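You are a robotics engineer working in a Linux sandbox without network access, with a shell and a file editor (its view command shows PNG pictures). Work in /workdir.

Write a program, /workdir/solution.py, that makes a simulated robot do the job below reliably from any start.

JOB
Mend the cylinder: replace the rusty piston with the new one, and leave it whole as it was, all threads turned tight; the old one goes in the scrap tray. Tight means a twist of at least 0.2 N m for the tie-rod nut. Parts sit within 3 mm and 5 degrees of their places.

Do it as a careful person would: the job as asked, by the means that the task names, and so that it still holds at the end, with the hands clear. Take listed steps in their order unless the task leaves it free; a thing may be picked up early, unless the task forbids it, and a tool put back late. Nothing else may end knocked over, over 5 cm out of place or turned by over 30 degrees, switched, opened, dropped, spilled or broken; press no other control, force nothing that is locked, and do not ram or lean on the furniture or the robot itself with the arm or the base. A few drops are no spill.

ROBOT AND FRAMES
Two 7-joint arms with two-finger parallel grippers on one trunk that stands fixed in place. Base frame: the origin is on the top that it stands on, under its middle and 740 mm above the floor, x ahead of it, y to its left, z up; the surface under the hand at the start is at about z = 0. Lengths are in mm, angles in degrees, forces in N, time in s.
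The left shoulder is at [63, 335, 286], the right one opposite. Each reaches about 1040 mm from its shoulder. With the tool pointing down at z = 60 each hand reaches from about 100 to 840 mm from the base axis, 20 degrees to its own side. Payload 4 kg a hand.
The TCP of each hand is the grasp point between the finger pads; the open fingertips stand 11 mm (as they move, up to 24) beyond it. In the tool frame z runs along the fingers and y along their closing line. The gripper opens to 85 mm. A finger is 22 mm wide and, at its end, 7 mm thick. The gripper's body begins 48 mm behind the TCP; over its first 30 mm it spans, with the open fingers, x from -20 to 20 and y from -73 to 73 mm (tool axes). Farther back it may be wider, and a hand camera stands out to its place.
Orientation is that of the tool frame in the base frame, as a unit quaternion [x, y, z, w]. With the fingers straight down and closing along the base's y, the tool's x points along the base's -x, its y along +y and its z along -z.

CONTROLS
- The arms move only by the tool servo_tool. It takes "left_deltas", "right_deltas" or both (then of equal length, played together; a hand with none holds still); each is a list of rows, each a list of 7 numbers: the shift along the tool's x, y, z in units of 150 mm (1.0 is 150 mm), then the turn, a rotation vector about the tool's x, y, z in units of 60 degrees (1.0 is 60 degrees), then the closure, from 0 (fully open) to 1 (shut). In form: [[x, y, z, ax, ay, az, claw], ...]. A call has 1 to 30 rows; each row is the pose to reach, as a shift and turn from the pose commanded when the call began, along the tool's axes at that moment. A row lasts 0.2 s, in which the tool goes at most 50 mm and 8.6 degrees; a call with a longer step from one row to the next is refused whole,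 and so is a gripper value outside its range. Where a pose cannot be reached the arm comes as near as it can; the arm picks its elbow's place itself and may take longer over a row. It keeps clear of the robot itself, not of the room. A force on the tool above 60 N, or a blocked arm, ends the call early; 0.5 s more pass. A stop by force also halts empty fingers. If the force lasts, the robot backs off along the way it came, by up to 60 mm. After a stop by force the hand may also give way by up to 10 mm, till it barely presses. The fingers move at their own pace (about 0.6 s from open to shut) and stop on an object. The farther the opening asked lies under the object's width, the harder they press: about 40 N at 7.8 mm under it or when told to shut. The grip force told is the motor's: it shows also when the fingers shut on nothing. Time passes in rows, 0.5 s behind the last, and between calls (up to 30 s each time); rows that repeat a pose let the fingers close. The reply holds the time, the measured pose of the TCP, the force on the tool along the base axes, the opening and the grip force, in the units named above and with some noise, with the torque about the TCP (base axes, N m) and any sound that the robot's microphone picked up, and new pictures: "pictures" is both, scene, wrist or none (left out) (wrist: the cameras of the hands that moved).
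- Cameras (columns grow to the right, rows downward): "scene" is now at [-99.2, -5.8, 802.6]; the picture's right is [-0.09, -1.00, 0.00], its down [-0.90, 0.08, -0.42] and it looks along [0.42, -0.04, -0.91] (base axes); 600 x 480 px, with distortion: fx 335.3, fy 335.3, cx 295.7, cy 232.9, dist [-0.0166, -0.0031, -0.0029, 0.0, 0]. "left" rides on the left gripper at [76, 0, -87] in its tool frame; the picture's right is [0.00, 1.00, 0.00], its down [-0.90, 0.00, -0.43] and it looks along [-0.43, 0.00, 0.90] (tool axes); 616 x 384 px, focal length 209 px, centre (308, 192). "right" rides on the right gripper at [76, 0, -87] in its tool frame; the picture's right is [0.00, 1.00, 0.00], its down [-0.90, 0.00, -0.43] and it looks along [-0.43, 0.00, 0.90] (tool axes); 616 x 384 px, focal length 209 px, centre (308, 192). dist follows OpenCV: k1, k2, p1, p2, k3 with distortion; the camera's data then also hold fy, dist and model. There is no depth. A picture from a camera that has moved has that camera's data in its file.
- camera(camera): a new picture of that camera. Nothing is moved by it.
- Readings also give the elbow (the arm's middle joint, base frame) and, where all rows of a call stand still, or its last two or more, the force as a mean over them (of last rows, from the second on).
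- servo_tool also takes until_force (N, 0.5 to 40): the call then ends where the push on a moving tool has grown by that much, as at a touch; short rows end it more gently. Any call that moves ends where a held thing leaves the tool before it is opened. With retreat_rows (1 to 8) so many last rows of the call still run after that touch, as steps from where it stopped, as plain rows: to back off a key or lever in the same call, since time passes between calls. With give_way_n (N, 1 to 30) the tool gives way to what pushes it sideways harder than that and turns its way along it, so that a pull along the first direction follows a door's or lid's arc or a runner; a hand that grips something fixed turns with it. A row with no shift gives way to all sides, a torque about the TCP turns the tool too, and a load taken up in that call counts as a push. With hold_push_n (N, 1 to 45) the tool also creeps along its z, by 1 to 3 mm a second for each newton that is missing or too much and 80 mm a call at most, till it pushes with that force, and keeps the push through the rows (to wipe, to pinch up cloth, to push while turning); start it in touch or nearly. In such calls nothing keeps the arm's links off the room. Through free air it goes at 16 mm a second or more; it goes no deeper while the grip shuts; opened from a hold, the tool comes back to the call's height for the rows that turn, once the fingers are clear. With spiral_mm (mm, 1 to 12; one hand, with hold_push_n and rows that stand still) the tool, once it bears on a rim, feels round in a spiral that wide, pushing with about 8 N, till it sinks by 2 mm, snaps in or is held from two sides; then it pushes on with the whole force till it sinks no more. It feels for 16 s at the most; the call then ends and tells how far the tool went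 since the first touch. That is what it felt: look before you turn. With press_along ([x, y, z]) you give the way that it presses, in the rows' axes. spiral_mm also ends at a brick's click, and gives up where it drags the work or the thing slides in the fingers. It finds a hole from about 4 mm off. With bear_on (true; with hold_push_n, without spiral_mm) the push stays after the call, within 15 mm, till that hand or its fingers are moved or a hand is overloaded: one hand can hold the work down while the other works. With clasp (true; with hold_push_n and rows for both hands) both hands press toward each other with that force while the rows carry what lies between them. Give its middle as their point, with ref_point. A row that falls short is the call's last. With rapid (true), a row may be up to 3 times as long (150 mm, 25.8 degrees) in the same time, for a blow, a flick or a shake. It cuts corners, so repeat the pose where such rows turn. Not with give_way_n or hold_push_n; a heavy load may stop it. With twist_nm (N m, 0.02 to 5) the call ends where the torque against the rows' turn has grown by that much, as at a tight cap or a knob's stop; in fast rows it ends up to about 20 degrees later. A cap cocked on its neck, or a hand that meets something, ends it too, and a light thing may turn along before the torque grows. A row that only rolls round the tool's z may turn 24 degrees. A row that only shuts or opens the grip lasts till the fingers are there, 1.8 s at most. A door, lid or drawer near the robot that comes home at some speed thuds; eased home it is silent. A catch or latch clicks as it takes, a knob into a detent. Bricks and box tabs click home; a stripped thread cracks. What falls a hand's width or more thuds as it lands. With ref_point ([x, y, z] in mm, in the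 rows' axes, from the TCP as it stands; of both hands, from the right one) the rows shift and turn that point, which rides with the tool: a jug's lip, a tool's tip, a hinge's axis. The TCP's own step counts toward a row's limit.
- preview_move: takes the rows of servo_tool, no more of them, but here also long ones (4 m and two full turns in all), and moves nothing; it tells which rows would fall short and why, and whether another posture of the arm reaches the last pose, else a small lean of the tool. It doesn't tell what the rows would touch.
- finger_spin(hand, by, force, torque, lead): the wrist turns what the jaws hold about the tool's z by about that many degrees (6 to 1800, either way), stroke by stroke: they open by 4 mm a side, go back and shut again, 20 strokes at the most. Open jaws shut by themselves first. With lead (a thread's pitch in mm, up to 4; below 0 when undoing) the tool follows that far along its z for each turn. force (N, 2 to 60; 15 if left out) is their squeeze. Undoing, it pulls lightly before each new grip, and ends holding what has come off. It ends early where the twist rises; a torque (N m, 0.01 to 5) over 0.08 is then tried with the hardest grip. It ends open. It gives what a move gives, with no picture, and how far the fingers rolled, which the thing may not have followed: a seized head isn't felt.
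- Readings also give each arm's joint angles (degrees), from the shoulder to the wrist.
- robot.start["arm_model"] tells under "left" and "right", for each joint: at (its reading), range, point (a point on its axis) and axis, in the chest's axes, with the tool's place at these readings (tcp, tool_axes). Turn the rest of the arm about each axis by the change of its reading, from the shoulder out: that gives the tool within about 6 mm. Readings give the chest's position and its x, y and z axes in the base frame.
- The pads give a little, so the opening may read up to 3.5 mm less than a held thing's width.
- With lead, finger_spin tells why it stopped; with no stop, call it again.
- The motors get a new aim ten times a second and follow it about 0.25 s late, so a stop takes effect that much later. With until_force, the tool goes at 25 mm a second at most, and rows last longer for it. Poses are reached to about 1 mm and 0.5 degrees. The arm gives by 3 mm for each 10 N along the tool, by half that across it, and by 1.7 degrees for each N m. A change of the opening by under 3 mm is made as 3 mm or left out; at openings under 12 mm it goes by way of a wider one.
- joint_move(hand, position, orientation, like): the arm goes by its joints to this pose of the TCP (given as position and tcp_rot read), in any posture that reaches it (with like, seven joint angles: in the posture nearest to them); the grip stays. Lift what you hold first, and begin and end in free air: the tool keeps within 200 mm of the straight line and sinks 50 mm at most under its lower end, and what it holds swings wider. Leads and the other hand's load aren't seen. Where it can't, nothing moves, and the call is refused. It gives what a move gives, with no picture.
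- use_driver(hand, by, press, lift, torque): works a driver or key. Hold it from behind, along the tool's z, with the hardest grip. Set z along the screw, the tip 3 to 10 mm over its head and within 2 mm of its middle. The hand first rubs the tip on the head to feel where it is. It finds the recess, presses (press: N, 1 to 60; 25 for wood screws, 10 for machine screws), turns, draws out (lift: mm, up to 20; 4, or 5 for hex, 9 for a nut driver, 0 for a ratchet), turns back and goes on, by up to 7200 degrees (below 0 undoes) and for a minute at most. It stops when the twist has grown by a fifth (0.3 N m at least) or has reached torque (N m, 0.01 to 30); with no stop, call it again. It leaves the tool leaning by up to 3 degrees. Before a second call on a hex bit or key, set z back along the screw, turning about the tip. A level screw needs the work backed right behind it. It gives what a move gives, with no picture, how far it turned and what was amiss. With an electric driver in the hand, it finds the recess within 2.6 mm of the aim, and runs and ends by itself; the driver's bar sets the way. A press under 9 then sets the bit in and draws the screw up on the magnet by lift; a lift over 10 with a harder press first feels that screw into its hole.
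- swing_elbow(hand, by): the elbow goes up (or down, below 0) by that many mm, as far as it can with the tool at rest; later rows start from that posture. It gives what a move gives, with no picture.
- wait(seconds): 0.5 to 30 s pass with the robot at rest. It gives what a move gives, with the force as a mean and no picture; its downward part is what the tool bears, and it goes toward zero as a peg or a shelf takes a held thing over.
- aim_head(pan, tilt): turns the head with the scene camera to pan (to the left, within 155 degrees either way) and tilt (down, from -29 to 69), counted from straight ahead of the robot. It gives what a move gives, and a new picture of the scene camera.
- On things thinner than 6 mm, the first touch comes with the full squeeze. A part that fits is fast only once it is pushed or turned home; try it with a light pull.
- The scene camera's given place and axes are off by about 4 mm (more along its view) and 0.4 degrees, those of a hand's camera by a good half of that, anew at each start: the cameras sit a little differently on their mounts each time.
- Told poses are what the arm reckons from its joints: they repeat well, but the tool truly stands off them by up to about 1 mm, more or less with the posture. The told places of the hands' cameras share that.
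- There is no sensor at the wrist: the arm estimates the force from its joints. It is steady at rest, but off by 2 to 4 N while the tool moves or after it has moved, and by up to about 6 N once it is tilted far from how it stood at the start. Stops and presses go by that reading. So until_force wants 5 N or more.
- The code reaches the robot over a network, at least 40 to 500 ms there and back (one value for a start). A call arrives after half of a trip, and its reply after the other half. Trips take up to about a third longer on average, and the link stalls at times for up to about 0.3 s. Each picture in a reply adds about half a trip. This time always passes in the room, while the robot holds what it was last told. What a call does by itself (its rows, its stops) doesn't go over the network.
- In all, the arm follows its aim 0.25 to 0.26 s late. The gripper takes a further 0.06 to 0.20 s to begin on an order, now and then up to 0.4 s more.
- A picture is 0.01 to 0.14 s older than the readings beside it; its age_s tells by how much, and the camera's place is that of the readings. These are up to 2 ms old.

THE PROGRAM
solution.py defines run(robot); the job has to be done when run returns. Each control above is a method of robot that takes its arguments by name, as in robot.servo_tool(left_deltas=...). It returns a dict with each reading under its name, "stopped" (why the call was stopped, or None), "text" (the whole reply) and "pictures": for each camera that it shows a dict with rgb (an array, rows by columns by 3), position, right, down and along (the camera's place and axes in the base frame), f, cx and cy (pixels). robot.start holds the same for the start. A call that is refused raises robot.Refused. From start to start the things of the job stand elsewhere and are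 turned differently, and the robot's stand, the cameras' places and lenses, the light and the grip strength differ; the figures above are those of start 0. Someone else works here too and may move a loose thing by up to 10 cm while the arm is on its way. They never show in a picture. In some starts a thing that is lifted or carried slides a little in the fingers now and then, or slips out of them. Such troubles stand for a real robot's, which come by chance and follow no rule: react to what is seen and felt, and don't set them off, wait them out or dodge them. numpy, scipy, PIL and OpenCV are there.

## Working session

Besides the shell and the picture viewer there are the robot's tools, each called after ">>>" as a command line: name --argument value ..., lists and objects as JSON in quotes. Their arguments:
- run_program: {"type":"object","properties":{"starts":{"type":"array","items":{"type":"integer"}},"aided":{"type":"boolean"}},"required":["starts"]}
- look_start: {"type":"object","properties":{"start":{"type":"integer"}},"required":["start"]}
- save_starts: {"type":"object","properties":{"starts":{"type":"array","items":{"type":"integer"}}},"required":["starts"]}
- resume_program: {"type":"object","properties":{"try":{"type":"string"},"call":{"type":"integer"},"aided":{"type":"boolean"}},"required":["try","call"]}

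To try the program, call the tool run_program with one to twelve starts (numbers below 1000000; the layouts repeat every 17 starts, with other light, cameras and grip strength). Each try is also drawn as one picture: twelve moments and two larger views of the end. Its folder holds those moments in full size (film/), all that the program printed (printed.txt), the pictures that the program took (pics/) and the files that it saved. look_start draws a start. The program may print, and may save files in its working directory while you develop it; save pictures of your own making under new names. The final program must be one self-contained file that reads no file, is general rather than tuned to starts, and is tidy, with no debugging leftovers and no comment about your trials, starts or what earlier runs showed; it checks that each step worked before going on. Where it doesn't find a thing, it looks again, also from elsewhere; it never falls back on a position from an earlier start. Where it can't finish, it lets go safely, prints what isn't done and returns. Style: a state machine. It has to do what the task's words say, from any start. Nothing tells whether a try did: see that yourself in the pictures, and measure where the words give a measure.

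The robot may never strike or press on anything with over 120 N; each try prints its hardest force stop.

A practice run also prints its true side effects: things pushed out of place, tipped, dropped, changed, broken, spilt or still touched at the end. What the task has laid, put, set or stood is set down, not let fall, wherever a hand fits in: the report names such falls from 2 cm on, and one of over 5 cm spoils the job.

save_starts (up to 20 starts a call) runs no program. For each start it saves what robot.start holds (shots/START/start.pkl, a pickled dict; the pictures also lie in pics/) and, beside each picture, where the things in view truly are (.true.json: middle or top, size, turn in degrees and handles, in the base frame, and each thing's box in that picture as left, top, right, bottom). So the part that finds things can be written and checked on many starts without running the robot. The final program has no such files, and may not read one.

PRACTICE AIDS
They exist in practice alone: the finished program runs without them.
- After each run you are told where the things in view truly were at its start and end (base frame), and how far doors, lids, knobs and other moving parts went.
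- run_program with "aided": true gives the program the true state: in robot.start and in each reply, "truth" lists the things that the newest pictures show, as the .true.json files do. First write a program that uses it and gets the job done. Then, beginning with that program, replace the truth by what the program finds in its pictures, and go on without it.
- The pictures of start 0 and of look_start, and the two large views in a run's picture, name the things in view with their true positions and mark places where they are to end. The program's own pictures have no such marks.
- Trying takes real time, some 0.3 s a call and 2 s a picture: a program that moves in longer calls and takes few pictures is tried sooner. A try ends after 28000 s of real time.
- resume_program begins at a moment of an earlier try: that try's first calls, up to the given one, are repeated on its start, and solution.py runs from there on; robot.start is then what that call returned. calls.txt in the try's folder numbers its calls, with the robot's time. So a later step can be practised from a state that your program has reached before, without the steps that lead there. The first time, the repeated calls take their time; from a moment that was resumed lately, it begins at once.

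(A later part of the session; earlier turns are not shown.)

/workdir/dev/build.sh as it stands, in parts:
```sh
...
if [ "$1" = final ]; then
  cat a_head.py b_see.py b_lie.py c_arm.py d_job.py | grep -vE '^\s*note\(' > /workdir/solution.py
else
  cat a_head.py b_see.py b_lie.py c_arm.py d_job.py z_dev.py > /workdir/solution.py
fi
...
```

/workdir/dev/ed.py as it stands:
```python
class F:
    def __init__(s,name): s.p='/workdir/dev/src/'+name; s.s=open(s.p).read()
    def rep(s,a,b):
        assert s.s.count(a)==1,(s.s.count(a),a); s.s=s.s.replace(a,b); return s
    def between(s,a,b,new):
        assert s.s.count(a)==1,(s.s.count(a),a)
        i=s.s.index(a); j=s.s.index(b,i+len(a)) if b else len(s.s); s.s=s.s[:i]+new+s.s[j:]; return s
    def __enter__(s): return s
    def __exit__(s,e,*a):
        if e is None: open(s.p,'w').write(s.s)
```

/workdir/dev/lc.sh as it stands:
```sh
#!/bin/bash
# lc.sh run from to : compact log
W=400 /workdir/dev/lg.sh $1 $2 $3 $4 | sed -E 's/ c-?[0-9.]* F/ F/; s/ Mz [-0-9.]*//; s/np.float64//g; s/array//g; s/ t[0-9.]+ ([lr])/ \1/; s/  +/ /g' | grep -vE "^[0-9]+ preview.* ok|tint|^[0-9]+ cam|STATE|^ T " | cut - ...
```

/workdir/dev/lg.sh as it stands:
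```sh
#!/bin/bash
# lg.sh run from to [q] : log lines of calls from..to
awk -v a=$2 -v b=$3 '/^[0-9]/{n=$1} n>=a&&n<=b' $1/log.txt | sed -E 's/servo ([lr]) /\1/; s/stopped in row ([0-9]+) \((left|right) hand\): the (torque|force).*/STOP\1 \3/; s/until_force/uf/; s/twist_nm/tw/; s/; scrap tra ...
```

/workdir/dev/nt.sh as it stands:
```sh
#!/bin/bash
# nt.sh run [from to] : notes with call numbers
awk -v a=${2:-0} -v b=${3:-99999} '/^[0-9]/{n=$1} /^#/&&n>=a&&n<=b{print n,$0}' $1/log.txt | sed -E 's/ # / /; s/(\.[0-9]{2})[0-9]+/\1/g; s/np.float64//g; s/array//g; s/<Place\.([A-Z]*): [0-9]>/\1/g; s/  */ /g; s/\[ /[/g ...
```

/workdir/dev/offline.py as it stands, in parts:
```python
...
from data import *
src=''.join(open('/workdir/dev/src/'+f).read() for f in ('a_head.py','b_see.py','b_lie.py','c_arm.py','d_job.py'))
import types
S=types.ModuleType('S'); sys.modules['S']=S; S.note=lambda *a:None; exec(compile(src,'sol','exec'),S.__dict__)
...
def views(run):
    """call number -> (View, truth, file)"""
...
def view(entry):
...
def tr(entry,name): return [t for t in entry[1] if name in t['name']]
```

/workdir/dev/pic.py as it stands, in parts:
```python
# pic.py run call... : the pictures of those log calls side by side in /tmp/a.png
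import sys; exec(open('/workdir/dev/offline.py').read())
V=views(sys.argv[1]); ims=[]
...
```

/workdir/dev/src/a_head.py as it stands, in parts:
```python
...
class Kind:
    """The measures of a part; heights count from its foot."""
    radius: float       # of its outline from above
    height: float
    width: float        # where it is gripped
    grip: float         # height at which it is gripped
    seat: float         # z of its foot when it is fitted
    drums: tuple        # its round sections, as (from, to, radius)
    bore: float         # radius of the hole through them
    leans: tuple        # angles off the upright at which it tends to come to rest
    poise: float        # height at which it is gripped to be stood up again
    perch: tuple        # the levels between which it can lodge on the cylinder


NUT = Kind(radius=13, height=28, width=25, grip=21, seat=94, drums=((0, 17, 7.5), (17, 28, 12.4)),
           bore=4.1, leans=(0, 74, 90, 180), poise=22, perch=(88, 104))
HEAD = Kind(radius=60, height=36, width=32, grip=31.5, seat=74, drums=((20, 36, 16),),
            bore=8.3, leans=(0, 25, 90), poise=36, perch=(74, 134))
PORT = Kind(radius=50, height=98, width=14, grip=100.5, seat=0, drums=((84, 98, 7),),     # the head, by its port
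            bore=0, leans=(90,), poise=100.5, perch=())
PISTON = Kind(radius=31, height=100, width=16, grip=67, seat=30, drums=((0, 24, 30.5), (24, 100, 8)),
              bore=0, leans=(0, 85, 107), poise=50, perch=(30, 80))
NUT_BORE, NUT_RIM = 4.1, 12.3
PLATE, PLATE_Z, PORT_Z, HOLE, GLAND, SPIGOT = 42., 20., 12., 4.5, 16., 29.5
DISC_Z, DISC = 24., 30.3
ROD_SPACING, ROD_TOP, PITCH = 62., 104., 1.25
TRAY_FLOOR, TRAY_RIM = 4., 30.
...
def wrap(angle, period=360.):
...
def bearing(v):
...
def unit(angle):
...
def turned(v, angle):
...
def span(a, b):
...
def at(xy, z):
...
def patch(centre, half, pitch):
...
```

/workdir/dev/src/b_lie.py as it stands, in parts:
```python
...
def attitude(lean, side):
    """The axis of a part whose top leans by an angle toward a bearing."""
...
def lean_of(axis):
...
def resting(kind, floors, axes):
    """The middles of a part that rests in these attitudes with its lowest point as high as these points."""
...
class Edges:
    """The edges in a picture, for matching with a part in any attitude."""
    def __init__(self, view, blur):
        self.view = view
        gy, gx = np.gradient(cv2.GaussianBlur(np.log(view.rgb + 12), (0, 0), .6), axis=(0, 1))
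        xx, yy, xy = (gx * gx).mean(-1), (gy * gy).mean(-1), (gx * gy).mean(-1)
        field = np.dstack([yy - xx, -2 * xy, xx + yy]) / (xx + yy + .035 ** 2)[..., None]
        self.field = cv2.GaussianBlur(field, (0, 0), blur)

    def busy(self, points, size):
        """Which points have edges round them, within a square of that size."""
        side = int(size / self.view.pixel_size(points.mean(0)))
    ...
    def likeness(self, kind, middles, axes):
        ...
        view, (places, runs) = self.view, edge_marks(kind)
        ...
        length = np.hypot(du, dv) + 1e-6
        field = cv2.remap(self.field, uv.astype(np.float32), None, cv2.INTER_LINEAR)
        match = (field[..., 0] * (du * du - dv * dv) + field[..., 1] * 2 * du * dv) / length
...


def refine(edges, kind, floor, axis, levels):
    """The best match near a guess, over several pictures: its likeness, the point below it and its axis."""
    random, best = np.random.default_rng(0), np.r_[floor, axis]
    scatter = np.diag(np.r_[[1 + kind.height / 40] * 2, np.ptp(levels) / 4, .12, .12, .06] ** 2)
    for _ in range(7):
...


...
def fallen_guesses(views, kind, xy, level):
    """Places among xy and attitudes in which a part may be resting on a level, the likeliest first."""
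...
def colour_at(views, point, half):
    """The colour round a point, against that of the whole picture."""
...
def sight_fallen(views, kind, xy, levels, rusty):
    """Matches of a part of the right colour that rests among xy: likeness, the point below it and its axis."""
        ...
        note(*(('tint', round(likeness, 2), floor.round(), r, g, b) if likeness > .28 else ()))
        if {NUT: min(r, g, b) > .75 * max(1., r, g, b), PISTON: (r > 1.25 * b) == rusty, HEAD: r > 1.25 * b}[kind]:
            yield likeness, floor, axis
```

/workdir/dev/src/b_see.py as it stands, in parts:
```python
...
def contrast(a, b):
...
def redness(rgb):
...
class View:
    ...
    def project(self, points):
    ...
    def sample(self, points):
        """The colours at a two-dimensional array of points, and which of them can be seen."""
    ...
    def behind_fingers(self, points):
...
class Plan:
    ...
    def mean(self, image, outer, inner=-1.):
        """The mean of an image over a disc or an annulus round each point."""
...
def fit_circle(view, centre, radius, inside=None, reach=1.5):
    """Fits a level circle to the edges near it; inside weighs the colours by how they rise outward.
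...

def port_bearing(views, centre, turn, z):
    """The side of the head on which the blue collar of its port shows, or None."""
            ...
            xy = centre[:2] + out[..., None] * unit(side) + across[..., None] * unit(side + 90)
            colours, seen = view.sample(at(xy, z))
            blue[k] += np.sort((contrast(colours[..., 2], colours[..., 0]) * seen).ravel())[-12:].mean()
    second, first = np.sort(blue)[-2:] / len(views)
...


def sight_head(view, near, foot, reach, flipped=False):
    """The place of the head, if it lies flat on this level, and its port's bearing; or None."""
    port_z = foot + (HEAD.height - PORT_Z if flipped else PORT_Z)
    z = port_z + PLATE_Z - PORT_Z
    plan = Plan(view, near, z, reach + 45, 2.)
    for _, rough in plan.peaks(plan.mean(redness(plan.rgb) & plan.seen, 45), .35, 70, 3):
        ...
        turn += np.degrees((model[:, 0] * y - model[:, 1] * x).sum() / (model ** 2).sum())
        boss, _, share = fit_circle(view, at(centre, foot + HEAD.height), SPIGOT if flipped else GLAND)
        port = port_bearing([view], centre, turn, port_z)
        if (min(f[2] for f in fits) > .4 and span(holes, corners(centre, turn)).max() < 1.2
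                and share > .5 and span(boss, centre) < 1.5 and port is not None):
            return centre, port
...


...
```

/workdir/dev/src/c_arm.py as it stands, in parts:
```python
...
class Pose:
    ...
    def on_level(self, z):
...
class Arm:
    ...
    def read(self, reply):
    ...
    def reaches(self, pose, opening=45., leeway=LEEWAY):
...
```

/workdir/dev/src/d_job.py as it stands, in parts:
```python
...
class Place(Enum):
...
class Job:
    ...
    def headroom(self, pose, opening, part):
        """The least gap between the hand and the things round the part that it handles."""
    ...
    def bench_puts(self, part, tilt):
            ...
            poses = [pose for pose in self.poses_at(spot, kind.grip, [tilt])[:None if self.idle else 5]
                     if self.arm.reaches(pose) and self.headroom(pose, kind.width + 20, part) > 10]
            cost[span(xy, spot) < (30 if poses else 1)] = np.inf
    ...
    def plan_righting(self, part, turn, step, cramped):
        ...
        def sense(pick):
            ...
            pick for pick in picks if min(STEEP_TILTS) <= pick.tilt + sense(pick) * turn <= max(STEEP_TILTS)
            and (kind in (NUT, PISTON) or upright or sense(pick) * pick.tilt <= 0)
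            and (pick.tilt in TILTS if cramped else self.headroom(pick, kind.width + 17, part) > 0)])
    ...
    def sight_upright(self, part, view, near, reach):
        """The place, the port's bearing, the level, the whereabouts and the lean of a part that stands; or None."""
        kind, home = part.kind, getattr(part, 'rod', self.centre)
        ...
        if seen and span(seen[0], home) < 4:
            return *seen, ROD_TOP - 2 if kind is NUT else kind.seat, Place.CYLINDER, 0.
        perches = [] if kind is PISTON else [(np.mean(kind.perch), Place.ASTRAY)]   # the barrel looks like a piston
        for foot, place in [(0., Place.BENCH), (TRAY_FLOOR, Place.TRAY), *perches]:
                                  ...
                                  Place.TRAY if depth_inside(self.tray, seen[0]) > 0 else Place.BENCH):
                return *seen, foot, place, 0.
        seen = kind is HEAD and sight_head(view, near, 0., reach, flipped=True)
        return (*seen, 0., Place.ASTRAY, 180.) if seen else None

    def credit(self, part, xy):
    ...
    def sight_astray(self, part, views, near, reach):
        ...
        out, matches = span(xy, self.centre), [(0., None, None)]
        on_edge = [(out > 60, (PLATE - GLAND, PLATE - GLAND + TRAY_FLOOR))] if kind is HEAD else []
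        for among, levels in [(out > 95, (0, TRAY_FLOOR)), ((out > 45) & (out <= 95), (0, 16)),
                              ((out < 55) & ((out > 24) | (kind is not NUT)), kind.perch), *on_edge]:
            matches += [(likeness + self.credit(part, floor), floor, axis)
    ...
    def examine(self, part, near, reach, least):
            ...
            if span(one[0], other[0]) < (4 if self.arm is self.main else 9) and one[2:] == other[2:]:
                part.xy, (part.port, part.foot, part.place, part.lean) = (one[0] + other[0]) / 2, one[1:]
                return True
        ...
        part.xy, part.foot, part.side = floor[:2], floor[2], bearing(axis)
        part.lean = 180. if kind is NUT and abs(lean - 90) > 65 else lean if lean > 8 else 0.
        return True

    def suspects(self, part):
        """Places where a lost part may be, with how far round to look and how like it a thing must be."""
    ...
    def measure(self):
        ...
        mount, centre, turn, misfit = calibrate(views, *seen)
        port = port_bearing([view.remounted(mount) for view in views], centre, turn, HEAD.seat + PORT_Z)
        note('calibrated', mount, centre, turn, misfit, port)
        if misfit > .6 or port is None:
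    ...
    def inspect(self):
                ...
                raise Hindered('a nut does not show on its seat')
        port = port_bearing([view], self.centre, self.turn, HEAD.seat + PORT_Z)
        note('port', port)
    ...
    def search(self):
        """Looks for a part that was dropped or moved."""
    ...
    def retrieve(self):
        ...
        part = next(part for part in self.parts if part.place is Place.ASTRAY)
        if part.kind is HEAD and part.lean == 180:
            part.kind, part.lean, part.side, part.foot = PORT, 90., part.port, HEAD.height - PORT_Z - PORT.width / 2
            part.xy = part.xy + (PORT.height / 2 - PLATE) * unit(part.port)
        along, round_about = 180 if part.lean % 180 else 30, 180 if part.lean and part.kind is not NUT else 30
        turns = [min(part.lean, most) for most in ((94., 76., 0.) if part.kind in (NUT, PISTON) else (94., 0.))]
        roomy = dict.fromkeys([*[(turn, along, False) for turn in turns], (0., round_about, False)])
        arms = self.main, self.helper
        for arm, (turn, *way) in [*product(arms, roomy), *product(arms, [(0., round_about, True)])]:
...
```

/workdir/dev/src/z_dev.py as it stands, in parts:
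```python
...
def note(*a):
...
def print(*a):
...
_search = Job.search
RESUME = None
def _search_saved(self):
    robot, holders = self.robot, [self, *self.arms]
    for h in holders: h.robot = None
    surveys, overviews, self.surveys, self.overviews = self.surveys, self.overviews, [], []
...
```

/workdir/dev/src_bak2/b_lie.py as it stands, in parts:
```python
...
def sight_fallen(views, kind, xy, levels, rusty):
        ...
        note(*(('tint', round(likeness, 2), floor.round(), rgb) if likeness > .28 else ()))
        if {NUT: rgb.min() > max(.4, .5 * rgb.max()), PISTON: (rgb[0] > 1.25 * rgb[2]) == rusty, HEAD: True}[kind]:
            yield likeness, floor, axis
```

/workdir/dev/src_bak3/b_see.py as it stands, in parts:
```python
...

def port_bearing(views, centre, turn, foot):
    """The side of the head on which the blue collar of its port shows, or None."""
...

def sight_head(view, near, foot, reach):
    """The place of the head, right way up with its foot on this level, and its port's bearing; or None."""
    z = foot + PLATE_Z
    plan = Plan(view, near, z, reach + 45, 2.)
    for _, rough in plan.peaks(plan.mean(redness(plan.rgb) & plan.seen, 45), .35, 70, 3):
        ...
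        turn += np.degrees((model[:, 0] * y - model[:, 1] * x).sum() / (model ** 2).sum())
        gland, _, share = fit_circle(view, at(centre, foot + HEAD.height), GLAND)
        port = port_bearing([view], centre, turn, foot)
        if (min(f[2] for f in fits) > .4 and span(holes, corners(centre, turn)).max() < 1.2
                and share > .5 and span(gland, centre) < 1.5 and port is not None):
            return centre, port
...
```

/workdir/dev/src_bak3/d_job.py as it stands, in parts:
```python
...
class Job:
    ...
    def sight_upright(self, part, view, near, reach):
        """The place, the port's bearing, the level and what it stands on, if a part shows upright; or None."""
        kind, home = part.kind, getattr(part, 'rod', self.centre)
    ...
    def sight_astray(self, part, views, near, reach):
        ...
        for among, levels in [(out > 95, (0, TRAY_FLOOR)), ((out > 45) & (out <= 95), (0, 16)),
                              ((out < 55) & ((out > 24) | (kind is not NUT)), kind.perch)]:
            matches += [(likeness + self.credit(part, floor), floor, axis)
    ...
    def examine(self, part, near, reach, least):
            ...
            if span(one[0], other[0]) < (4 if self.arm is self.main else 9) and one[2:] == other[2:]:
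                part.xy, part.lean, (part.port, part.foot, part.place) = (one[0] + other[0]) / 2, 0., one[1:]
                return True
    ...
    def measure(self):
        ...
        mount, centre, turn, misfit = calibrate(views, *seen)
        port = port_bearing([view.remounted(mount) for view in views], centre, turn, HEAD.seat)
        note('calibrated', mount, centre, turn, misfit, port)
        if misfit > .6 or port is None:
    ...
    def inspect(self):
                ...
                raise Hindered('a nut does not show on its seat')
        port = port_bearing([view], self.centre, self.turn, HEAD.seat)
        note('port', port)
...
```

```bash
cd /workdir; ls runs/028_start207/film runs/028_start207/*.pkl; python3 - <<'E'
import cv2,glob
f=sorted(glob.glob('/workdir/runs/028_start207/film/*'))
im=cv2.imread('/workdir/runs/028_start207/film.png'); print(im.shape)
cv2.imwrite('/tmp/a.png',im[int(im.shape[0]*.58):])
E
```

```text
runs/028_start207/job_237.pkl
runs/028_start207/job_263.pkl
runs/028_start207/job_286.pkl
runs/028_start207/job_312.pkl
runs/028_start207/views.pkl

runs/028_start207/film:
00_0s.png
01_25s.png
02_67s.png
03_98s.png
04_152s.png
05_191s.png
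06_275s.png
07_349s.png
08_487s.png
09_603s.png
10_793s.png
11_866s.png
(1000, 1280, 3)
```

View /tmp/a.png

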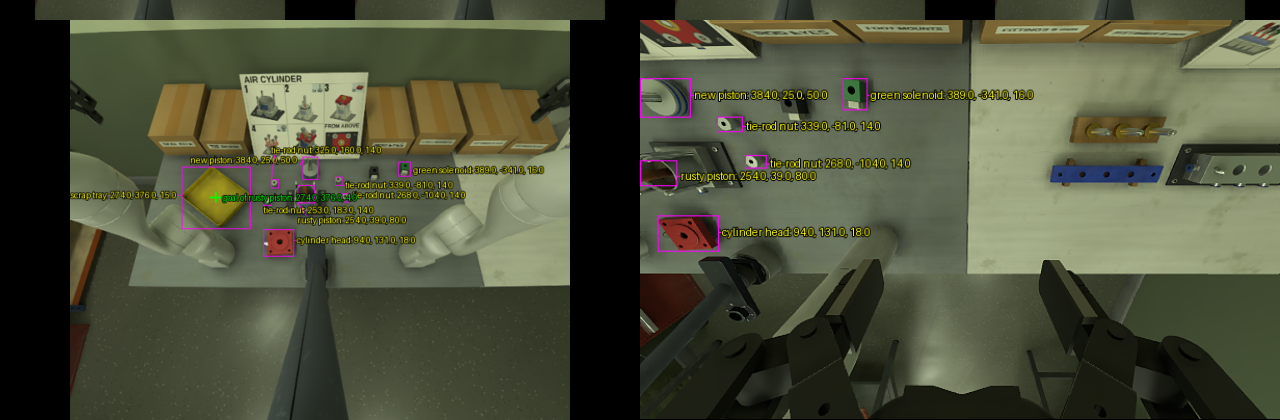

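```bash
cd /workdir; cat > /tmp/e.py <<'E'
exec(open('/workdir/dev/ed.py').read())
with F('a_head.py') as f:
    f.between("NUT = Kind(","NUT_BORE, NUT_RIM","""NUT = Kind(radius=13, height=28, width=25, grip=21, seat=94, drums=((0, 17, 7.5), (17, 28, 12.4)),
           bore=4.1, leans=(0, 74, 90, 180), poise=22, turns=(94, 76), perch=(88, 104))
HEAD = Kind(radius=60, height=36, width=32, grip=31.5, seat=74, drums=((20, 36, 16),),
            bore=8.3, leans=(0, 25, 90), poise=36, turns=(94,), perch=(74, 134))
PISTON = Kind(radius=31, height=100, width=16, grip=67, seat=30, drums=((0, 24, 30.5), (24, 100, 8)),
              bore=0, leans=(0, 85, 107), poise=50, turns=(94, 76), perch=(30, 80))
# The head when it is upside down: it is taken by its port, and swings down from there as it is lifted.
PORT = Kind(radius=50, height=84, width=16, grip=99, seat=0, drums=((0, 84, 28),),
            bore=0, leans=(90,), poise=99, turns=(60, 40), perch=())
""")
    f.rep("""    perch: tuple ""","""    turns: tuple        # by which the hand can stand it up, the best first
    perch: tuple """)
with F('d_job.py') as f:
    f.between("            part.kind, part.lean, part.side, part.foot = PORT","        along, round_about","""            part.kind, part.lean, part.side = PORT, 90., part.port
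""")
    f.between("        turns = [min(part.lean, most)","        arms = self.main, self.helper","""        roomy = dict.fromkeys([*[(min(part.lean, turn), along, False) for turn in (*part.kind.turns, 0)],
                               (0, round_about, False)])
""")
    f.rep("and (kind in (NUT, PISTON) or upright or sense(pick) * pick.tilt <= 0)","and (kind is not HEAD or upright or sense(pick) * pick.tilt <= 0)")
    f.rep("""                     if self.arm.reaches(pose) and self.headroom(pose, kind.width + 20, part) > 10]""",
          """                     if self.arm.reaches(pose.on_level(15. if part.lean else pose.z))
                     and self.headroom(pose, kind.width + 20, part) > 10]""")
E
python3 /tmp/e.py; dev/build.sh resume 028_start207 237; grep -E "^23[5-9] " runs/028_start207/calls.txt
```

```text
1842 /workdir/solution.py
235 607.6 s servo_tool
236 608.6 s servo_tool
237 610.5 s servo_tool
238 610.7 s preview_move
239 610.9 s preview_move
```

>>> resume_program --try "runs/028_start207" --call 237 --aided true

```text
start 207: the program ran to its end; ended at 611 s after 0 calls; force stops 0; side effects: none; picture: runs/029_start207/film.png
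truly, at the start (base frame, mm): new piston middle [384.0, 25.0, 50.0], turned -171.0 degrees; cylinder head middle [247.0, 39.0, 92.0], turned -90.0 degrees; tie-rod nut middle [223.0, 70.0, 108.0], turned -90.0 degrees; tie-rod nut middle [223.0, 8.0, 108.0], turned -90.0 degrees; tie-rod nut middle [285.0, 70.0, 108.0], turned -90.0 degrees; tie-rod nut middle [285.0, 8.0, 108.0], turned -90.0 degrees; rusty piston middle [254.0, 39.0, 80.0], turned -90.0 degrees; scrap tray top [274.0, 376.0, 4.0], turned -127.0 degrees; stock carton middle [599.0, 356.0, 45.0], turned -91.0 degrees; stock carton middle [599.0, 536.0, 60.0], turned -90.0 degrees; cylinder leaflet middle [541.0, 40.0, 133.0], turned -89.0 degrees; scrap tray middle [274.0, 376.0, 15.0], turned -127.0 degrees; black solenoid middle [369.0, -221.0, 16.0], turned -93.0 degrees
truly, at the end (base frame, mm): new piston middle [384.0, 25.0, 50.0], turned -171.0 degrees; cylinder head middle [244.0, -237.0, 18.0], turned 111.0 degrees; tie-rod nut middle [268.0, -104.0, 14.0], turned 141.0 degrees; tie-rod nut middle [253.0, 183.0, 14.0], turned 166.0 degrees; tie-rod nut middle [325.0, 160.0, 14.0], turned -159.0 degrees; tie-rod nut middle [339.0, -81.0, 14.0], turned 106.0 degrees; rusty piston middle [254.0, 39.0, 80.0], turned -90.0 degrees; scrap tray top [274.0, 376.0, 4.0], turned -127.0 degrees; black solenoid middle [369.0, -221.0, 16.0], turned -93.0 degrees; green solenoid middle [389.0, -341.0, 16.0], turned -99.0 degrees; stock carton middle [599.0, -278.0, 50.0], turned -90.0 degrees; cylinder leaflet middle [541.0, 40.0, 133.0], turned -89.0 degrees; scrap tray middle [274.0, 376.0, 15.0], turned -127.0 degrees; stock carton middle [599.0, -458.0, 65.0], turned -90.0 degrees
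eption occurred:

Traceback (most recent call last):
  File "solution.py", line 1736, in run
    _run(_Proxy(robot))
    ~~~~^^^^^^^^^^^^^^^
  File "solution.py", line 1666, in run
    Job(robot).run()
    ~~~~~~~~~~~~~~^^
  File "solution.py", line 1653, in run
    if not self.attempt(getattr(self, state.name.lower())):
           ~~~~~~~~~~~~^^^^^^^^^^^^^^^^^^^^^^^^^^^^^^^^^^^
  File "solution.py", line 1641, in attempt
    except (Hindered, Dropped, self.robot.Refused) as trouble:
                               ^^^^^^^^^^^^^^^^^^
AttributeError: 'NoneType' object has no attribute 'Refused'
```

```bash
cd /workdir; python3 - <<'E'
exec(open('/workdir/dev/ed.py').read())
with F('z_dev.py') as f:
    f.rep("""    robot, holders = self.robot, [self, *self.arms]
""","""    if RESUME: return _search(self)
    robot, holders = self.robot, [self, *self.arms]
""")
E
dev/build.sh resume 028_start207 237
```

```text
1843 /workdir/solution.py
```

>>> resume_program --try "runs/028_start207" --call 237 --aided true

```text
start 207: the program ran to its end; ended at 899 s after 155 calls; force stops 0; side effects: none; picture: runs/030_start207/film.png
truly, at the start (base frame, mm): new piston middle [384.0, 25.0, 50.0], turned -171.0 degrees; cylinder head middle [247.0, 39.0, 92.0], turned -90.0 degrees; tie-rod nut middle [223.0, 70.0, 108.0], turned -90.0 degrees; tie-rod nut middle [223.0, 8.0, 108.0], turned -90.0 degrees; tie-rod nut middle [285.0, 70.0, 108.0], turned -90.0 degrees; tie-rod nut middle [285.0, 8.0, 108.0], turned -90.0 degrees; rusty piston middle [254.0, 39.0, 80.0], turned -90.0 degrees; scrap tray top [274.0, 376.0, 4.0], turned -127.0 degrees; stock carton middle [599.0, 356.0, 45.0], turned -91.0 degrees; stock carton middle [599.0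, 536.0, 60.0], turned -90.0 degrees; cylinder leaflet middle [541.0, 40.0, 133.0], turned -89.0 degrees; scrap tray middle [274.0, 376.0, 15.0], turned -127.0 degrees; black solenoid middle [369.0, -221.0, 16.0], turned -93.0 degrees
truly, at the end (base frame, mm): new piston middle [384.0, 25.0, 50.0], turned -171.0 degrees; cylinder head middle [153.0, -129.0, 18.0], turned 103.0 degrees; tie-rod nut middle [268.0, -104.0, 14.0], turned 141.0 degrees; tie-rod nut middle [253.0, 183.0, 14.0], turned 166.0 degrees; tie-rod nut middle [325.0, 160.0, 14.0], turned -159.0 degrees; tie-rod nut middle [339.0, -81.0, 14.0], turned 106.0 degrees; rusty piston middle [254.0, 39.0, 80.0], turned -90.0 degrees; scrap tray top [274.0, 376.0, 4.0], turned -127.0 degrees; scrap tray middle [274.0, 376.0, 15.0], turned -127.0 degrees; green solenoid middle [389.0, -341.0, 16.0], turned -99.0 degrees
retrieve: the part has slipped out of the fingers
retrieve: the part has slipped out of the fingers
retrieve: the part has slipped out of the fingers
retrieve: the arm falls short
Not done: SEARCH
```

```bash
cd /workdir; r=$(ls -d runs/* | tail -1); W=150 dev/nt.sh $r | grep -v tint;  grep -h " T .*head" $r/log.txt | grep -o "head [^;]*" | uniq
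```

```text
 STATE SURVEY
 STATE SEARCH
249 examine [240.13 -213.43] 3 [(([250.66, -234.15]), -159.22, 0.0, ASTRAY, 180.0), (([250.13, -234.59]), -159.17, 0.0, ASTRAY, 180.0), (([249.79, -23
249 STATE RETRIEVE
254 righting 90.0 40 [197.1 -254.58 28 -159.23 12 0 ] [121.5 158.8 99 -150.24 52 0 ]
266 STATE SEARCH
279 examine [120.41 158.83] 3 []
279 astray 0.37 [133.2 159.22 0 ] ((83.56), -163.62)
279 STATE RETRIEVE
281 righting 83.56 0 [116.03 154.17 17.69 16.37 0 0 ] [109.5 158.8 31.5 204.22 0 0 ]
287 PRINT retrieve: the part has slipped out of the fingers
289 STATE SEARCH
298 examine [133.2 159.22] 3 []
298 astray 0.39 [148.62 137.73 3.35] ((0.69), -147.33)
298 STATE RETRIEVE
300 righting 0.0 0.0 [148.62 137.73 34.85 122.67 0 0 ] [109.5 158.8 31.5 4.22 0 0 ]
312 STATE SEARCH
321 examine [110.45 159.28] 3 [(([171.76, 141.5 ]), -176.38, 0.0, ASTRAY, 180.0), (([171.76, 142.49]), -176.38, 0.0, ASTRAY, 180.0), (([171.56, 142.34
321 STATE RETRIEVE
323 righting 90.0 60 [114.87 138.4 28 183.62 -12 0 ] [121.5 158.8 99 202.83 48 0 ]
331 PRINT retrieve: the part has slipped out of the fingers
333 STATE SEARCH
343 examine [121.68 158.69] 3 [(([81.83, 143.66]), -157.65, 0.0, ASTRAY, 180.0), (([81.74, 144.2 ]), -157.63, 0.0, ASTRAY, 180.0), (([81.73, 143.73]),
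343 STATE RETRIEVE
345 righting 90.0 40 [29.07 122.26 28 202.34 22 0 ] [97.5 122.8 99 205.27 62 0 ]
349 PRINT retrieve: the part has slipped out of the fingers
351 STATE SEARCH
360 examine [29.42 121.69] 3 [(([34.48, 121.66]), -156.90, 0.0, ASTRAY, 180.0), (([33.72, 122.18]), -156.95, 0.0, ASTRAY, 180.0), (([33.54, 122.39]), 
360 STATE RETRIEVE
362 righting 90.0 0 [-18.33 99.56 28 23.09 -38 0 ] [121.5 158.8 99 122.83 -38 0 ]
368 PRINT retrieve: the arm falls short
392 PRINT Not done: SEARCH
head 244,-237,18 y111.0 t180
head 126,161,49 y109.0 t90
head 139,162,49 y107.0 t90
head 166,142,18 y94.0 t180
head 76,141,18 y113.0 t180
head 28,119,18 y113.0 t180
```

```bash
cd /workdir; W=200 dev/nt.sh runs/030_start207 266 300 | grep tint | head -30; W=150 dev/lc.sh runs/030_start207 256 266;  W=150 dev/lc.sh runs/030_start207 326 331; W=150 dev/lc.sh runs/030_start207 346 349; grep -E "^2[67][0-9] camera" runs/030_start207/log.txt; ls runs/030_start207/pics | head -8
```

```text
298 tint 0.29 [149 138 3] 0.90 0.46 0.43
256 l n=10 o=33 p 197.7 -254.7 109.1 h-159.3 t12 F 0.8 -0.6 0.4 w 33.7 0.1 
257 luf=9 n=17 o=33 p 197.9 -255.1 28.3 h-159.3 t12 F 0.4 -2.4 1.4 w 33.7 0 
258 l n=2 o=6 p 197.7 -255.3 29.1 h-159.4 t12 F 0.5 -3.1 2.5 w 16.3 47.4 
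259 luf=20 n=18 o=6 p 197.4 -255.3 115 h-159.2 t12 F 1.1 -0.3 -3.2 w 15.9 47.7 
260 l n=7 o=6 p 197.4 -254.6 248 h-159.4 t12 F -0.2 0.3 -4.1 w 15.9 47.7 
261 l n=13 o=6 p 119.5 158.5 246.9 h-150.1 t51.9 F 0.1 0.6 -4.2 w 15.9 47.6 
262 l n=6 o=6 p 120.3 158.2 143.8 h-149.9 t52.1 F 0.2 0.7 -3 w 15.9 48.3 
263 luf=9 n=7 o=6 p 120.4 157.8 112.7 h-150.1 t52.2 F 0.6 1.1 -3 w 15.9 47.9 
264 luf=7 n=30 o=6 p 120.5 158.9 102.1 h-149.9 t52.1 F 0.1 0.9 -4.1 w 15.9 47.8 STOP8 force
265 l n=2 o=26 p 120.4 158.8 102.1 h-149.9 t52.2 F 0.1 1 -1 w 25.9 0 
266 l n=1 o=26 p 120.4 158.3 108.8 h-149.9 t52.1 F -0.1 0.9 -0.5 w 25.9 0 
326 ruf=9 n=17 o=33 p 115.1 138.8 28.3 h-176.3 t-12.2 F -0.2 0.3 1.3 w 32.9 0.1 
327 r n=2 o=6 p 115 138.6 28.3 h-176.4 t-12.2 F -0.5 -0.1 0.6 w 16.3 45.6 
328 ruf=20 n=18 o=6 p 115.7 138.2 113.7 h-176.3 t-11.9 F 0.5 0.8 -5.3 w 15.9 45.8 
329 r n=7 o=6 p 115 138.7 247.6 h-176.3 t-11.9 F 1 0.8 -5.5 w 15.9 45.8 
330 r n=9 o=6 p 122.2 157.9 246.7 h-157.3 t47.6 F 0.9 0.7 -3.7 w 15.9 46.4 
331 r n=6 o=6 p 121.7 158.7 145.3 h-157.1 t48 F 0.8 0.9 0 w 5.5 0 stopped in row 6 (right hand): the held 
# PRINT retrieve: the part has slipped out of the fingers
346 r n=7 o=33 p 29 121.8 108.5 h-157.4 t21.9 F -0.4 0.6 0.2 w 33.3 0 
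347 ruf=9 n=17 o=33 p 29.6 121.9 27.8 h-157.4 t21.9 F 0.7 1.2 1.5 w 33.3 0 
348 r n=2 o=6 p 29.7 121.9 28 h-157.4 t21.8 F 0.7 1.3 1.4 w 15.9 42.2 
349 ruf=20 n=18 o=6 p 29.4 121.7 103.3 h-157.5 t21.6 F -1 1.2 -2.2 w 6.3 0.1 stopped in row 16 (right hand): the held 
# PRINT retrieve: the part has slipped out of the fingers
273 camera camera=right
276 camera camera=right
279 camera camera=right
288_right.json
288_right.png
291_right.json
291_right.png
295_right.json
295_right.png
321_right.json
321_right.png
```

```bash
cd /workdir; ls runs/030_start207/pics | grep png | tr '\n' ' '; grep -c '"cam"' runs/030_start207/truth.jsonl; grep camera runs/030_start207/calls.txt | tail -22 | tr '\n' ';'; cat dev/data.py | head -30
```

```text
288_right.png 291_right.png 295_right.png 321_right.png 324_right.png 327_right.png 341_right.png 344_right.png 347_right.png 365_right.png 368_right.png 371_right.png 388_right.png 391_right.png 394_right.png 405_right.png 409_right.png 412_right.png 18
19 33.9 s camera;22 37.2 s camera;25 40.4 s camera;28 43.7 s camera;242 616.0 s camera;245 620.1 s camera;249 627.9 s camera;273 695.4 s camera;276 699.7 s camera;279 703.9 s camera;292 726.1 s camera;295 730.4 s camera;298 734.7 s camera;315 766.4 s camera;318 770.6 s camera;321 774.8 s camera;337 806.5 s camera;340 810.7 s camera;343 815.0 s camera;354 838.6 s camera;357 843.5 s camera;360 848.1 s camera;import json, glob, os, numpy as np
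from PIL import Image
def load(png):
    d = json.load(open(png[:-4]+'.json')); d['rgb'] = np.array(Image.open(png).convert('RGB')); return d
def pics(run, cam='*'): return sorted(glob.glob(f'{run}/pics/*_{cam}.png'), key=lambda p: (int(os.path.basename(p).split('_')[0]), p))
def surveys():
    for run in sorted(glob.glob('/workdir/runs/01[34]_*')):
        f = [p for p in pics(run) if not os.path.basename(p).startswith('000')]
        yield run, f, json.load(open(run+'/truth.json'))
def sheet(ims, out, cols, labels=None):
    import cv2
    ims = [np.clip(i, 0, 255).astype(np.uint8) for i in ims]
    ims = [np.dstack([i]*3) if i.ndim == 2 else np.ascontiguousarray(i) for i in ims]
    h = max(i.shape[0] for i in ims); w = max(i.shape[1] for i in ims)
    W = np.zeros((h*((len(ims)+cols-1)//cols), w*cols, 3), np.uint8)
    for k, i in enumerate(ims):
        if labels: cv2.putText(i, str(labels[k]), (2, 11), 0, .4, (255, 0, 255))
        W[k//cols*h:k//cols*h+i.shape[0], k%cols*w:k%cols*w+i.shape[1]] = i
    Image.fromarray(W).save(out)
def hand_of(d, opening):
    """tool pose from the told camera pose"""
    A = np.array([d['right'], d['down'], d['along']]).T
    c, s = np.cos(np.radians(25.5)), np.sin(np.radians(25.5))
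    M = np.array([[0, 1, 0], [-c, 0, -s], [-s, 0, c]]).T
    R = A @ M.T
    return np.array(d['position']) - R @ [75.7, 0, -87], R, opening
```

```bash
cd /workdir; cat > /tmp/f.py <<'E'
exec(open('dev/offline.py').read())
run='runs/030_start207'
V=views(run); print(sorted(V))
vs=[view(V[k]) for k in (273,276,279)]
t=tr(V[279],'head')[0]; print(t); c=np.array(t['centre'])
cv2.imwrite('/tmp/a.png',np.hstack([cv2.resize(cv2.cvtColor(v.rgb.clip(0,255).astype('uint8'),cv2.COLOR_RGB2BGR)[max(0,int(v.project(c)[1])-80):,max(0,int(v.project(c)[0])-80):][:160,:160],(420,420)) for v in vs]))
E=[S.Edges(v,.5) for v in vs]
for g in S.fallen_guesses(vs,S.HEAD,S.patch(c,60,2.94),28)[:6]:
    l,f,a=S.refine(E,S.HEAD,*g,(26,30)); print(round(l,2),f,S.lean_of(a).round(),round(S.bearing(a)),S.colour_at(vs,S.resting(S.HEAD,f,a),7))
for side in (19,199):
    l,f,a=S.refine(E,S.HEAD,S.at(c,26),S.attitude(np.array(90.),side),(26,30)); print('true',round(l,2),f,S.lean_of(a).round(),round(S.bearing(a)),S.colour_at(vs,S.resting(S.HEAD,f,a),7))
E
python3 /tmp/f.py
```

```text
[242, 245, 249, 273, 276, 279, 292, 295, 298, 315, 318, 321, 337, 340, 343, 354, 357, 360]
{'name': 'cylinder head', 'centre': [126.0, 161.0, 49.0], 'size': [84.0, 98.0, 36.0], 'yaw': 109.0, 'tilt': 90, 'foot_top_z': [0.0, 98.0]}
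0.24 [124.89 133.41  30.  ] 88.0 19 [1.03 0.72 0.75]
0.24 [125.46 146.24  26.  ] 24.0 -38 [1.04 0.76 0.79]
0.22 [141.33 151.44  26.01] 90.0 -156 [0.98 0.45 0.41]
0.22 [123.07 143.24  26.  ] 90.0 24 [1.02 0.76 0.78]
0.24 [142.52 140.8   27.41] 90.0 -154 [0.96 0.42 0.41]
0.22 [119.42 155.81  26.05] 93.0 97 [1.43 0.8  0.54]
true 0.08 [124.26 159.93  26.12] 90.0 4 [1.39 0.64 0.54]
true 0.21 [124.38 161.83  26.58] 90.0 -160 [1.39 0.58 0.54]
```

View /tmp/a.png

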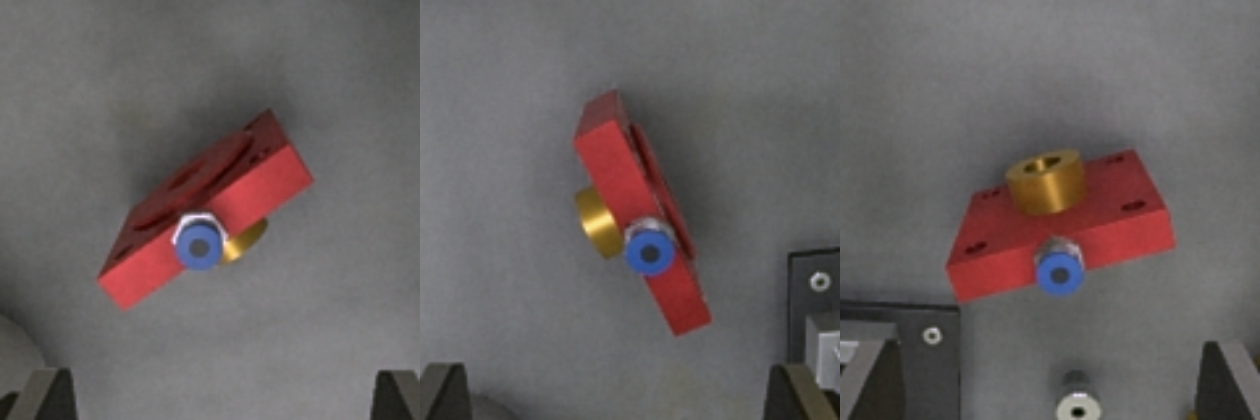

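```bash
cd /workdir; cat > /tmp/e.py <<'E'
exec(open('/workdir/dev/ed.py').read())
with F('a_head.py') as f:
    f.rep("drums=((20, 36, 16),),\n            bore=8.3, leans=(0, 25, 90),","drums=((4, 20, 42), (20, 36, 16)),\n            bore=8.3, leans=(0, 25, 90, 180),")
with F('b_lie.py') as f:
    f.rep("""        self.field = cv2.GaussianBlur(field, (0, 0), blur)
""","""        self.field = cv2.GaussianBlur(field, (0, 0), blur)
        red, brass = redness(view.rgb), contrast(view.rgb[..., 1], view.rgb[..., 2]) > .25
        self.paint = cv2.GaussianBlur(np.dstack([red, brass & ~red]).astype(np.float32), (0, 0), 2 * blur)
""")
    f.between("        field = cv2.remap(self.field, uv","\n\n\ndef refine","""        if kind is HEAD:
            group = places[:, 2] > PLATE_Z
            red, brass = np.moveaxis(cv2.remap(self.paint, uv.astype(np.float32), None, cv2.INTER_LINEAR), -1, 0)
            match = (np.where(group, brass, red).clip(0, .7) - .2) * 2 * length
        else:
            group = runs[:, 2] > 0
            field = cv2.remap(self.field, uv.astype(np.float32), None, cv2.INTER_LINEAR)
            match = (field[..., 0] * (du * du - dv * dv) + field[..., 1] * 2 * du * dv) / length
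        match, length = match * shows * ~view.behind_fingers(points), length * shows
        worse = np.min([match @ weights / (length @ weights) for weights in .15 + np.array([group, ~group])], 0)
        return (match.sum(1) / length.sum(1) + worse) / 2""")
    f.rep("HEAD: r > 1.25 * b}","HEAD: True}")
with F('d_job.py') as f:
    f.rep("""        on_edge = [(out > 60, (PLATE - GLAND, PLATE - GLAND + TRAY_FLOOR))] if kind is HEAD else []
""","")
    f.rep("kind.perch), *on_edge]:","kind.perch)]:")
E
python3 /tmp/e.py; cat > dev/headsets.py <<'E'
# the triples of pictures in which the head was examined
exec(open('/workdir/dev/offline.py').read())
import re
def triples(pattern, name='head'):
    for run in sorted(glob.glob(pattern)):
        try: V=views(run)
        except Exception: continue
        n=0
        for l in open(run+'/log.txt'):
            m=re.match(r'(\d+) ',l)
            if m: n=int(m.group(1))
            if l.startswith('# examine'):
                ks=[k for k in sorted(V) if k<=n and V[k][2]][-3:]
                near=np.array([float(x) for x in re.search(r'\[(.*?)\]',l).group(1).split()])
                T=[t for k in ks for t in tr(V[k],name)]
                if T: yield run,ks,[V[k] for k in ks],near,T[-1]
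E
cat > /tmp/f.py <<'E'
exec(open('dev/headsets.py').read())
seen=set()
for run,ks,E,near,t in triples('runs/0[23]*'):
    c=np.array(t['centre']); key=(run[-3:],t['tilt']//5,round(c[2]/5),round(c[0]/40),round(c[1]/40))
    if S.span(c,near)>70 or key in seen or (t['tilt']==0 and c[2]==92): continue
    seen.add(key); vs=[view(e) for e in E]; t0=time.time()
    lv=(0,16) if t['foot_top_z'][0]<20 else S.HEAD.perch
    R=sorted(S.sight_fallen(vs,S.HEAD,S.patch(near,60,2.94),lv,False),key=lambda r:-r[0])
    l,f,a=R[0]; o=[r for r in R if r[2]@a<.8][:1]
    print(run[5:].replace('start',''),ks[-1],c,t['yaw'],t['tilt'],'|',round(l,2),f.round(),S.lean_of(a).round(),round(S.bearing(a)),'| next',*[(round(r[0],2),int(S.lean_of(r[2]))) for r in o],round(time.time()-t0,1),flush=True)
E
python3 /tmp/f.py
```

```text
026_178 323 [320. -53.  20.] -103.0 3 | 0.8 [327. -55.   0.] 2.0 118 | next (0.67, 176) 6.3
026_180 233 [153. 113.  18.] -97.0 0 | 0.89 [160. 112.   0.] 1.0 -11 | next (0.62, 92) 5.5
026_184 234 [ 124. -150.   18.] -85.0 0 | 0.89 [ 131. -150.    0.] 1.0 -6 | next (0.63, 179) 3.3
026_185 226 [ 199. -180.   18.] -142.0 0 | 0.72 [ 204. -186.    0.] 2.0 -50 | next (0.65, 178) 5.2
027_187 232 [381.   9.  18.] -85.0 0 | 0.77 [389.   8.   0.] 2.0 -98 | next (0.64, 178) 5.9
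027_187 536 [ 463. -100.   18.] -64.0 180 | 0.94 [ 458. -104.    0.] 174.0 123 | next (0.81, 141) 3.1
027_189 348 [331. 166.  18.] 108.0 0 | 0.74 [324. 163.   0.] 2.0 176 | next (0.64, 178) 6.0
027_190 237 [241. 178.  18.] 17.0 180 | 0.96 [244. 172.   0.] 178.0 -131 | next (0.68, 105) 5.4
027_190 404 [217. 161.  18.] 26.0 180 | 0.96 [220. 155.   0.] 176.0 -115 | next (0.64, 108) 4.7
027_192 236 [228.  17.  20.] 66.0 169 | 0.96 [233.  14.   0.] 175.0 8 | next (0.61, 97) 3.8
027_192 343 [224.  24.  18.] 81.0 180 | 0.96 [230.  23.   0.] 178.0 90 | next (0.6, 93) 5.1
027_193 302 [ 306. -104.   18.] -99.0 0 | 0.89 [ 313. -106.    0.] 1.0 -1 | next (0.66, 89) 5.8
027_193 340 [ 279. -124.   18.] 119.0 180 | 0.99 [ 285. -122.    0.] 179.0 -152 | next (0.71, 110) 5.4
027_200 250 [  32. -271.   42.] -76.0 90 | 0.72 [  27. -276.    0.] 96.0 117 | next (0.37, 90) 3.1
027_200 448 [  27. -260.   44.] 120.0 64 | 0.93 [  24. -271.    0.] 90.0 118 | next (0.63, 176) 4.2
028_201 254 [388. 338.  42.] 64.0 90 | 0.56 [394. 338.   1.] 90.0 -105 | next (0.15, 90) 3.0
028_201 278 [ 42. 160.  18.] 144.0 0 | 0.85 [ 38. 153.   0.] 0.0 -125 | next (0.63, 179) 5.0
028_203 247 [ 369. -148.   18.] -49.0 0 | 0.88 [ 374. -144.    0.] 1.0 -74 | next (0.67, 88) 5.0
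028_205 253 [  46. -169.   18.] -143.0 0 | 0.91 [  50. -175.    0.] 2.0 164 | next (0.63, 177) 5.0
028_207 248 [ 244. -237.   18.] 111.0 180 | 0.95 [ 250. -235.    0.] 178.0 157 | next (0.65, 106) 4.8
030_207 279 [126. 161.  49.] 109.0 90 | 0.6 [126. 163.   0.] 89.0 -164 | next (0.26, 98) 3.3
030_207 321 [166. 142.  18.] 94.0 180 | 0.94 [172. 142.   0.] 180.0 110 | next (0.68, 98) 2.7
030_207 343 [ 76. 141.  18.] 113.0 180 | 0.98 [ 82. 144.   0.] 179.0 116 | next (0.59, 98) 3.9
030_207 360 [ 28. 119.  18.] 113.0 180 | 0.95 [ 34. 122.   0.] 177.0 53 | next (0.54, 102) 5.3
```

```bash
cd /workdir; cat > /tmp/f.py <<'E'
exec(open('dev/headsets.py').read())
out=[]
for k,(run,ks,E,near,t) in enumerate(triples('runs/02[3-7]*')):
    c=np.array(t['centre'])
    if S.span(c,near)<150 or near[0]<340 or k%2: continue
    vs=[view(e) for e in E]
    R=sorted(S.sight_fallen(vs,S.HEAD,S.patch(near,66,2.94),(0,4),False),key=lambda r:-r[0])
    if R: out.append((round(R[0][0],2),run[5:].replace('start',''),ks[-1],R[0][1].round(),int(S.lean_of(R[0][2])),c))
    if len(out)>50: break
for o in sorted(out,key=lambda o:-o[0])[:10]: print(*o)
print(len(out))
E
timeout 500 python3 /tmp/f.py
```

```text
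0.03 025_173 457 [461. -95.   4.] 88 [247.  39.  92.]
-0.05 025_177 998 [295. -97.   4.] 89 [ 247. -111.   92.]
-0.08 025_177 713 [486.  43.   4.] 90 [ 247. -111.   92.]
-0.12 023_85 204 [ 264. -312.    0.] 90 [ 247. -111.   92.]
-0.18 027_192 617 [ 425. -256.    2.] 89 [224.  24.  18.]
-0.23 025_177 316 [ 321. -181.    0.] 91 [ 247. -111.   92.]
-0.24 025_177 457 [ 321. -182.    2.] 91 [ 247. -111.   92.]
-0.25 023_88 83 [474. 183.   2.] 90 [247.  39.  92.]
-0.26 027_187 354 [ 352. -218.    4.] 90 [381.   9.  18.]
-0.27 025_177 166 [ 326. -190.    2.] 90 [ 247. -111.   92.]
31
```

```bash
cd /workdir; cat > /tmp/e.py <<'E'
exec(open('/workdir/dev/ed.py').read())
with F('a_head.py') as f:
    f.rep("PLATE, PLATE_Z, PORT_Z, HOLE, GLAND, SPIGOT = 42., 20., 12., 4.5, 16., 29.5\n","PLATE_Z, PORT_Z, HOLE, GLAND = 20., 12., 4.5, 16.\n")
with F('b_see.py') as f:
    f.rep("view.sample(at(xy, z))\n            blue","view.sample(at(xy, foot + PORT_Z))\n            blue")
    f.rep("def port_bearing(views, centre, turn, z):","def port_bearing(views, centre, turn, foot):")
    f.rep('''def sight_head(view, near, foot, reach, flipped=False):
    """The place of the head, if it lies flat on this level, and its port's bearing; or None."""
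    port_z = foot + (HEAD.height - PORT_Z if flipped else PORT_Z)
    z = port_z + PLATE_Z - PORT_Z
''','''def sight_head(view, near, foot, reach):
    """The place of the head, right way up with its foot on this level, and its port's bearing; or None."""
    z = foot + PLATE_Z
''')
    f.rep("boss, _, share = fit_circle(view, at(centre, foot + HEAD.height), SPIGOT if flipped else GLAND)","gland, _, share = fit_circle(view, at(centre, foot + HEAD.height), GLAND)")
    f.rep("port = port_bearing([view], centre, turn, port_z)","port = port_bearing([view], centre, turn, foot)")
    f.rep("span(boss, centre)","span(gland, centre)")
with F('b_lie.py') as f:
    f.rep("clip(0, .7) - .2) * 2","clip(0, .7) - .25) * 2")
    f.s+='''

def flipped_port(views, floor):
    """The bearing of the port of a head that is upside down above this point."""
    sides = np.arange(0, 360, 2.)
    ring = floor + at(unit(sides)[:, None] * np.arange(50, 58)[:, None], HEAD.height - PORT_Z)
    blue = sum(contrast(colours[..., 2], colours[..., 0]).clip(0) * seen
               for colours, seen in (view.sample(ring) for view in views))
    return sides[ndimage.gaussian_filter1d(blue.mean(1), 2, mode='wrap').argmax()]
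'''
with F('d_job.py') as f:
    f.rep("centre, turn, HEAD.seat + PORT_Z)\n        note('calibrated'","centre, turn, HEAD.seat)\n        note('calibrated'")
    f.rep("self.centre, self.turn, HEAD.seat + PORT_Z)","self.centre, self.turn, HEAD.seat)")
    f.rep('''        """The place, the port's bearing, the level, the whereabouts and the lean of a part that stands; or None."""''',
    '''        """The place, the port's bearing, the level and what it stands on, if a part shows upright; or None."""''')
    f.rep("kind.seat, Place.CYLINDER, 0.\n","kind.seat, Place.CYLINDER\n")
    f.rep("""                return *seen, foot, place, 0.
        seen = kind is HEAD and sight_head(view, near, 0., reach, flipped=True)
        return (*seen, 0., Place.ASTRAY, 180.) if seen else None
""","""                return *seen, foot, place
        return None
""")
    f.rep("part.xy, (part.port, part.foot, part.place, part.lean) = (one[0] + other[0]) / 2, one[1:]","part.xy, part.lean, (part.port, part.foot, part.place) = (one[0] + other[0]) / 2, 0., one[1:]")
    f.rep("""        if part.kind is HEAD and part.lean == 180:
            part.kind, part.lean, part.side = PORT, 90., part.port
""","")
    f.rep("""else lean if lean > 8 else 0.
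""","""else lean if lean > 8 else 0.
        if kind is HEAD and lean > 135:
            part.kind, part.lean, part.side = PORT, 90., flipped_port(views, floor)
""")
E
python3 /tmp/e.py; cat > /tmp/f.py <<'E'
exec(open('dev/headsets.py').read())
seen=set()
for run,ks,E,near,t in triples('runs/0[23]*'):
    c=np.array(t['centre']); key=(run[-3:],t['tilt']//5,round(c[2]/5),round(c[0]/20),round(c[1]/20))
    if S.span(c,near)>70 or key in seen or t['tilt']<150: continue
    seen.add(key); vs=[view(e) for e in E]
    R=sorted(S.sight_fallen(vs,S.HEAD,S.patch(near,60,2.94),(0,16),False),key=lambda r:-r[0])
    l,f,a=R[0]; p=S.flipped_port(vs,f); true=c[:2]+50*S.unit(t['yaw']+90); got=f[:2]+57*S.unit(p)
    print(run[5:].replace('start',''),ks[-1],t['tilt'],'|',round(l,2),f.round(),S.lean_of(a).round(),p,S.wrap(p-t['yaw']-90),S.turned(got-true,-p).round(1),flush=True)
E
python3 /tmp/f.py;  dev/build.sh resume 028_start207 237
```

```text
027_187 536 180 | 0.84 [ 458. -104.    0.] 175.0 34.0 8.0 [0.9 6.4]
027_190 237 180 | 0.86 [244. 172.   0.] 178.0 108.0 1.0 [0.4 0.4]
027_190 346 180 | 0.85 [229. 166.   0.] 179.0 110.0 0.0 [ 0.8 -1. ]
027_190 404 180 | 0.86 [220. 155.   0.] 176.0 118.0 2.0 [-0.   1.6]
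027_190 490 180 | 0.87 [202. 161.   0.] 179.0 114.0 0.0 [ 0.  -1.2]
027_192 236 169 | 0.86 [233.  14.   1.] 178.0 158.0 2.0 [0.9 3. ]
027_192 343 180 | 0.86 [230.  23.   0.] 178.0 172.0 1.0 [0.8 0.7]
027_193 340 180 | 0.89 [ 285. -122.    0.] 179.0 206.0 -3.0 [ 0.8 -2.2]
028_207 248 180 | 0.85 [ 250. -235.    0.] 178.0 198.0 -3.0 [ 0.8 -2.9]
030_207 321 180 | 0.84 [172. 142.   0.] 180.0 184.0 0.0 [1.2 0.6]
030_207 343 180 | 0.88 [ 82. 144.   0.] 179.0 202.0 -1.0 [ 0.7 -1.3]
030_207 360 180 | 0.85 [ 34. 122.   0.] 177.0 202.0 -1.0 [-0.2 -1.5]
1856 /workdir/solution.py
```

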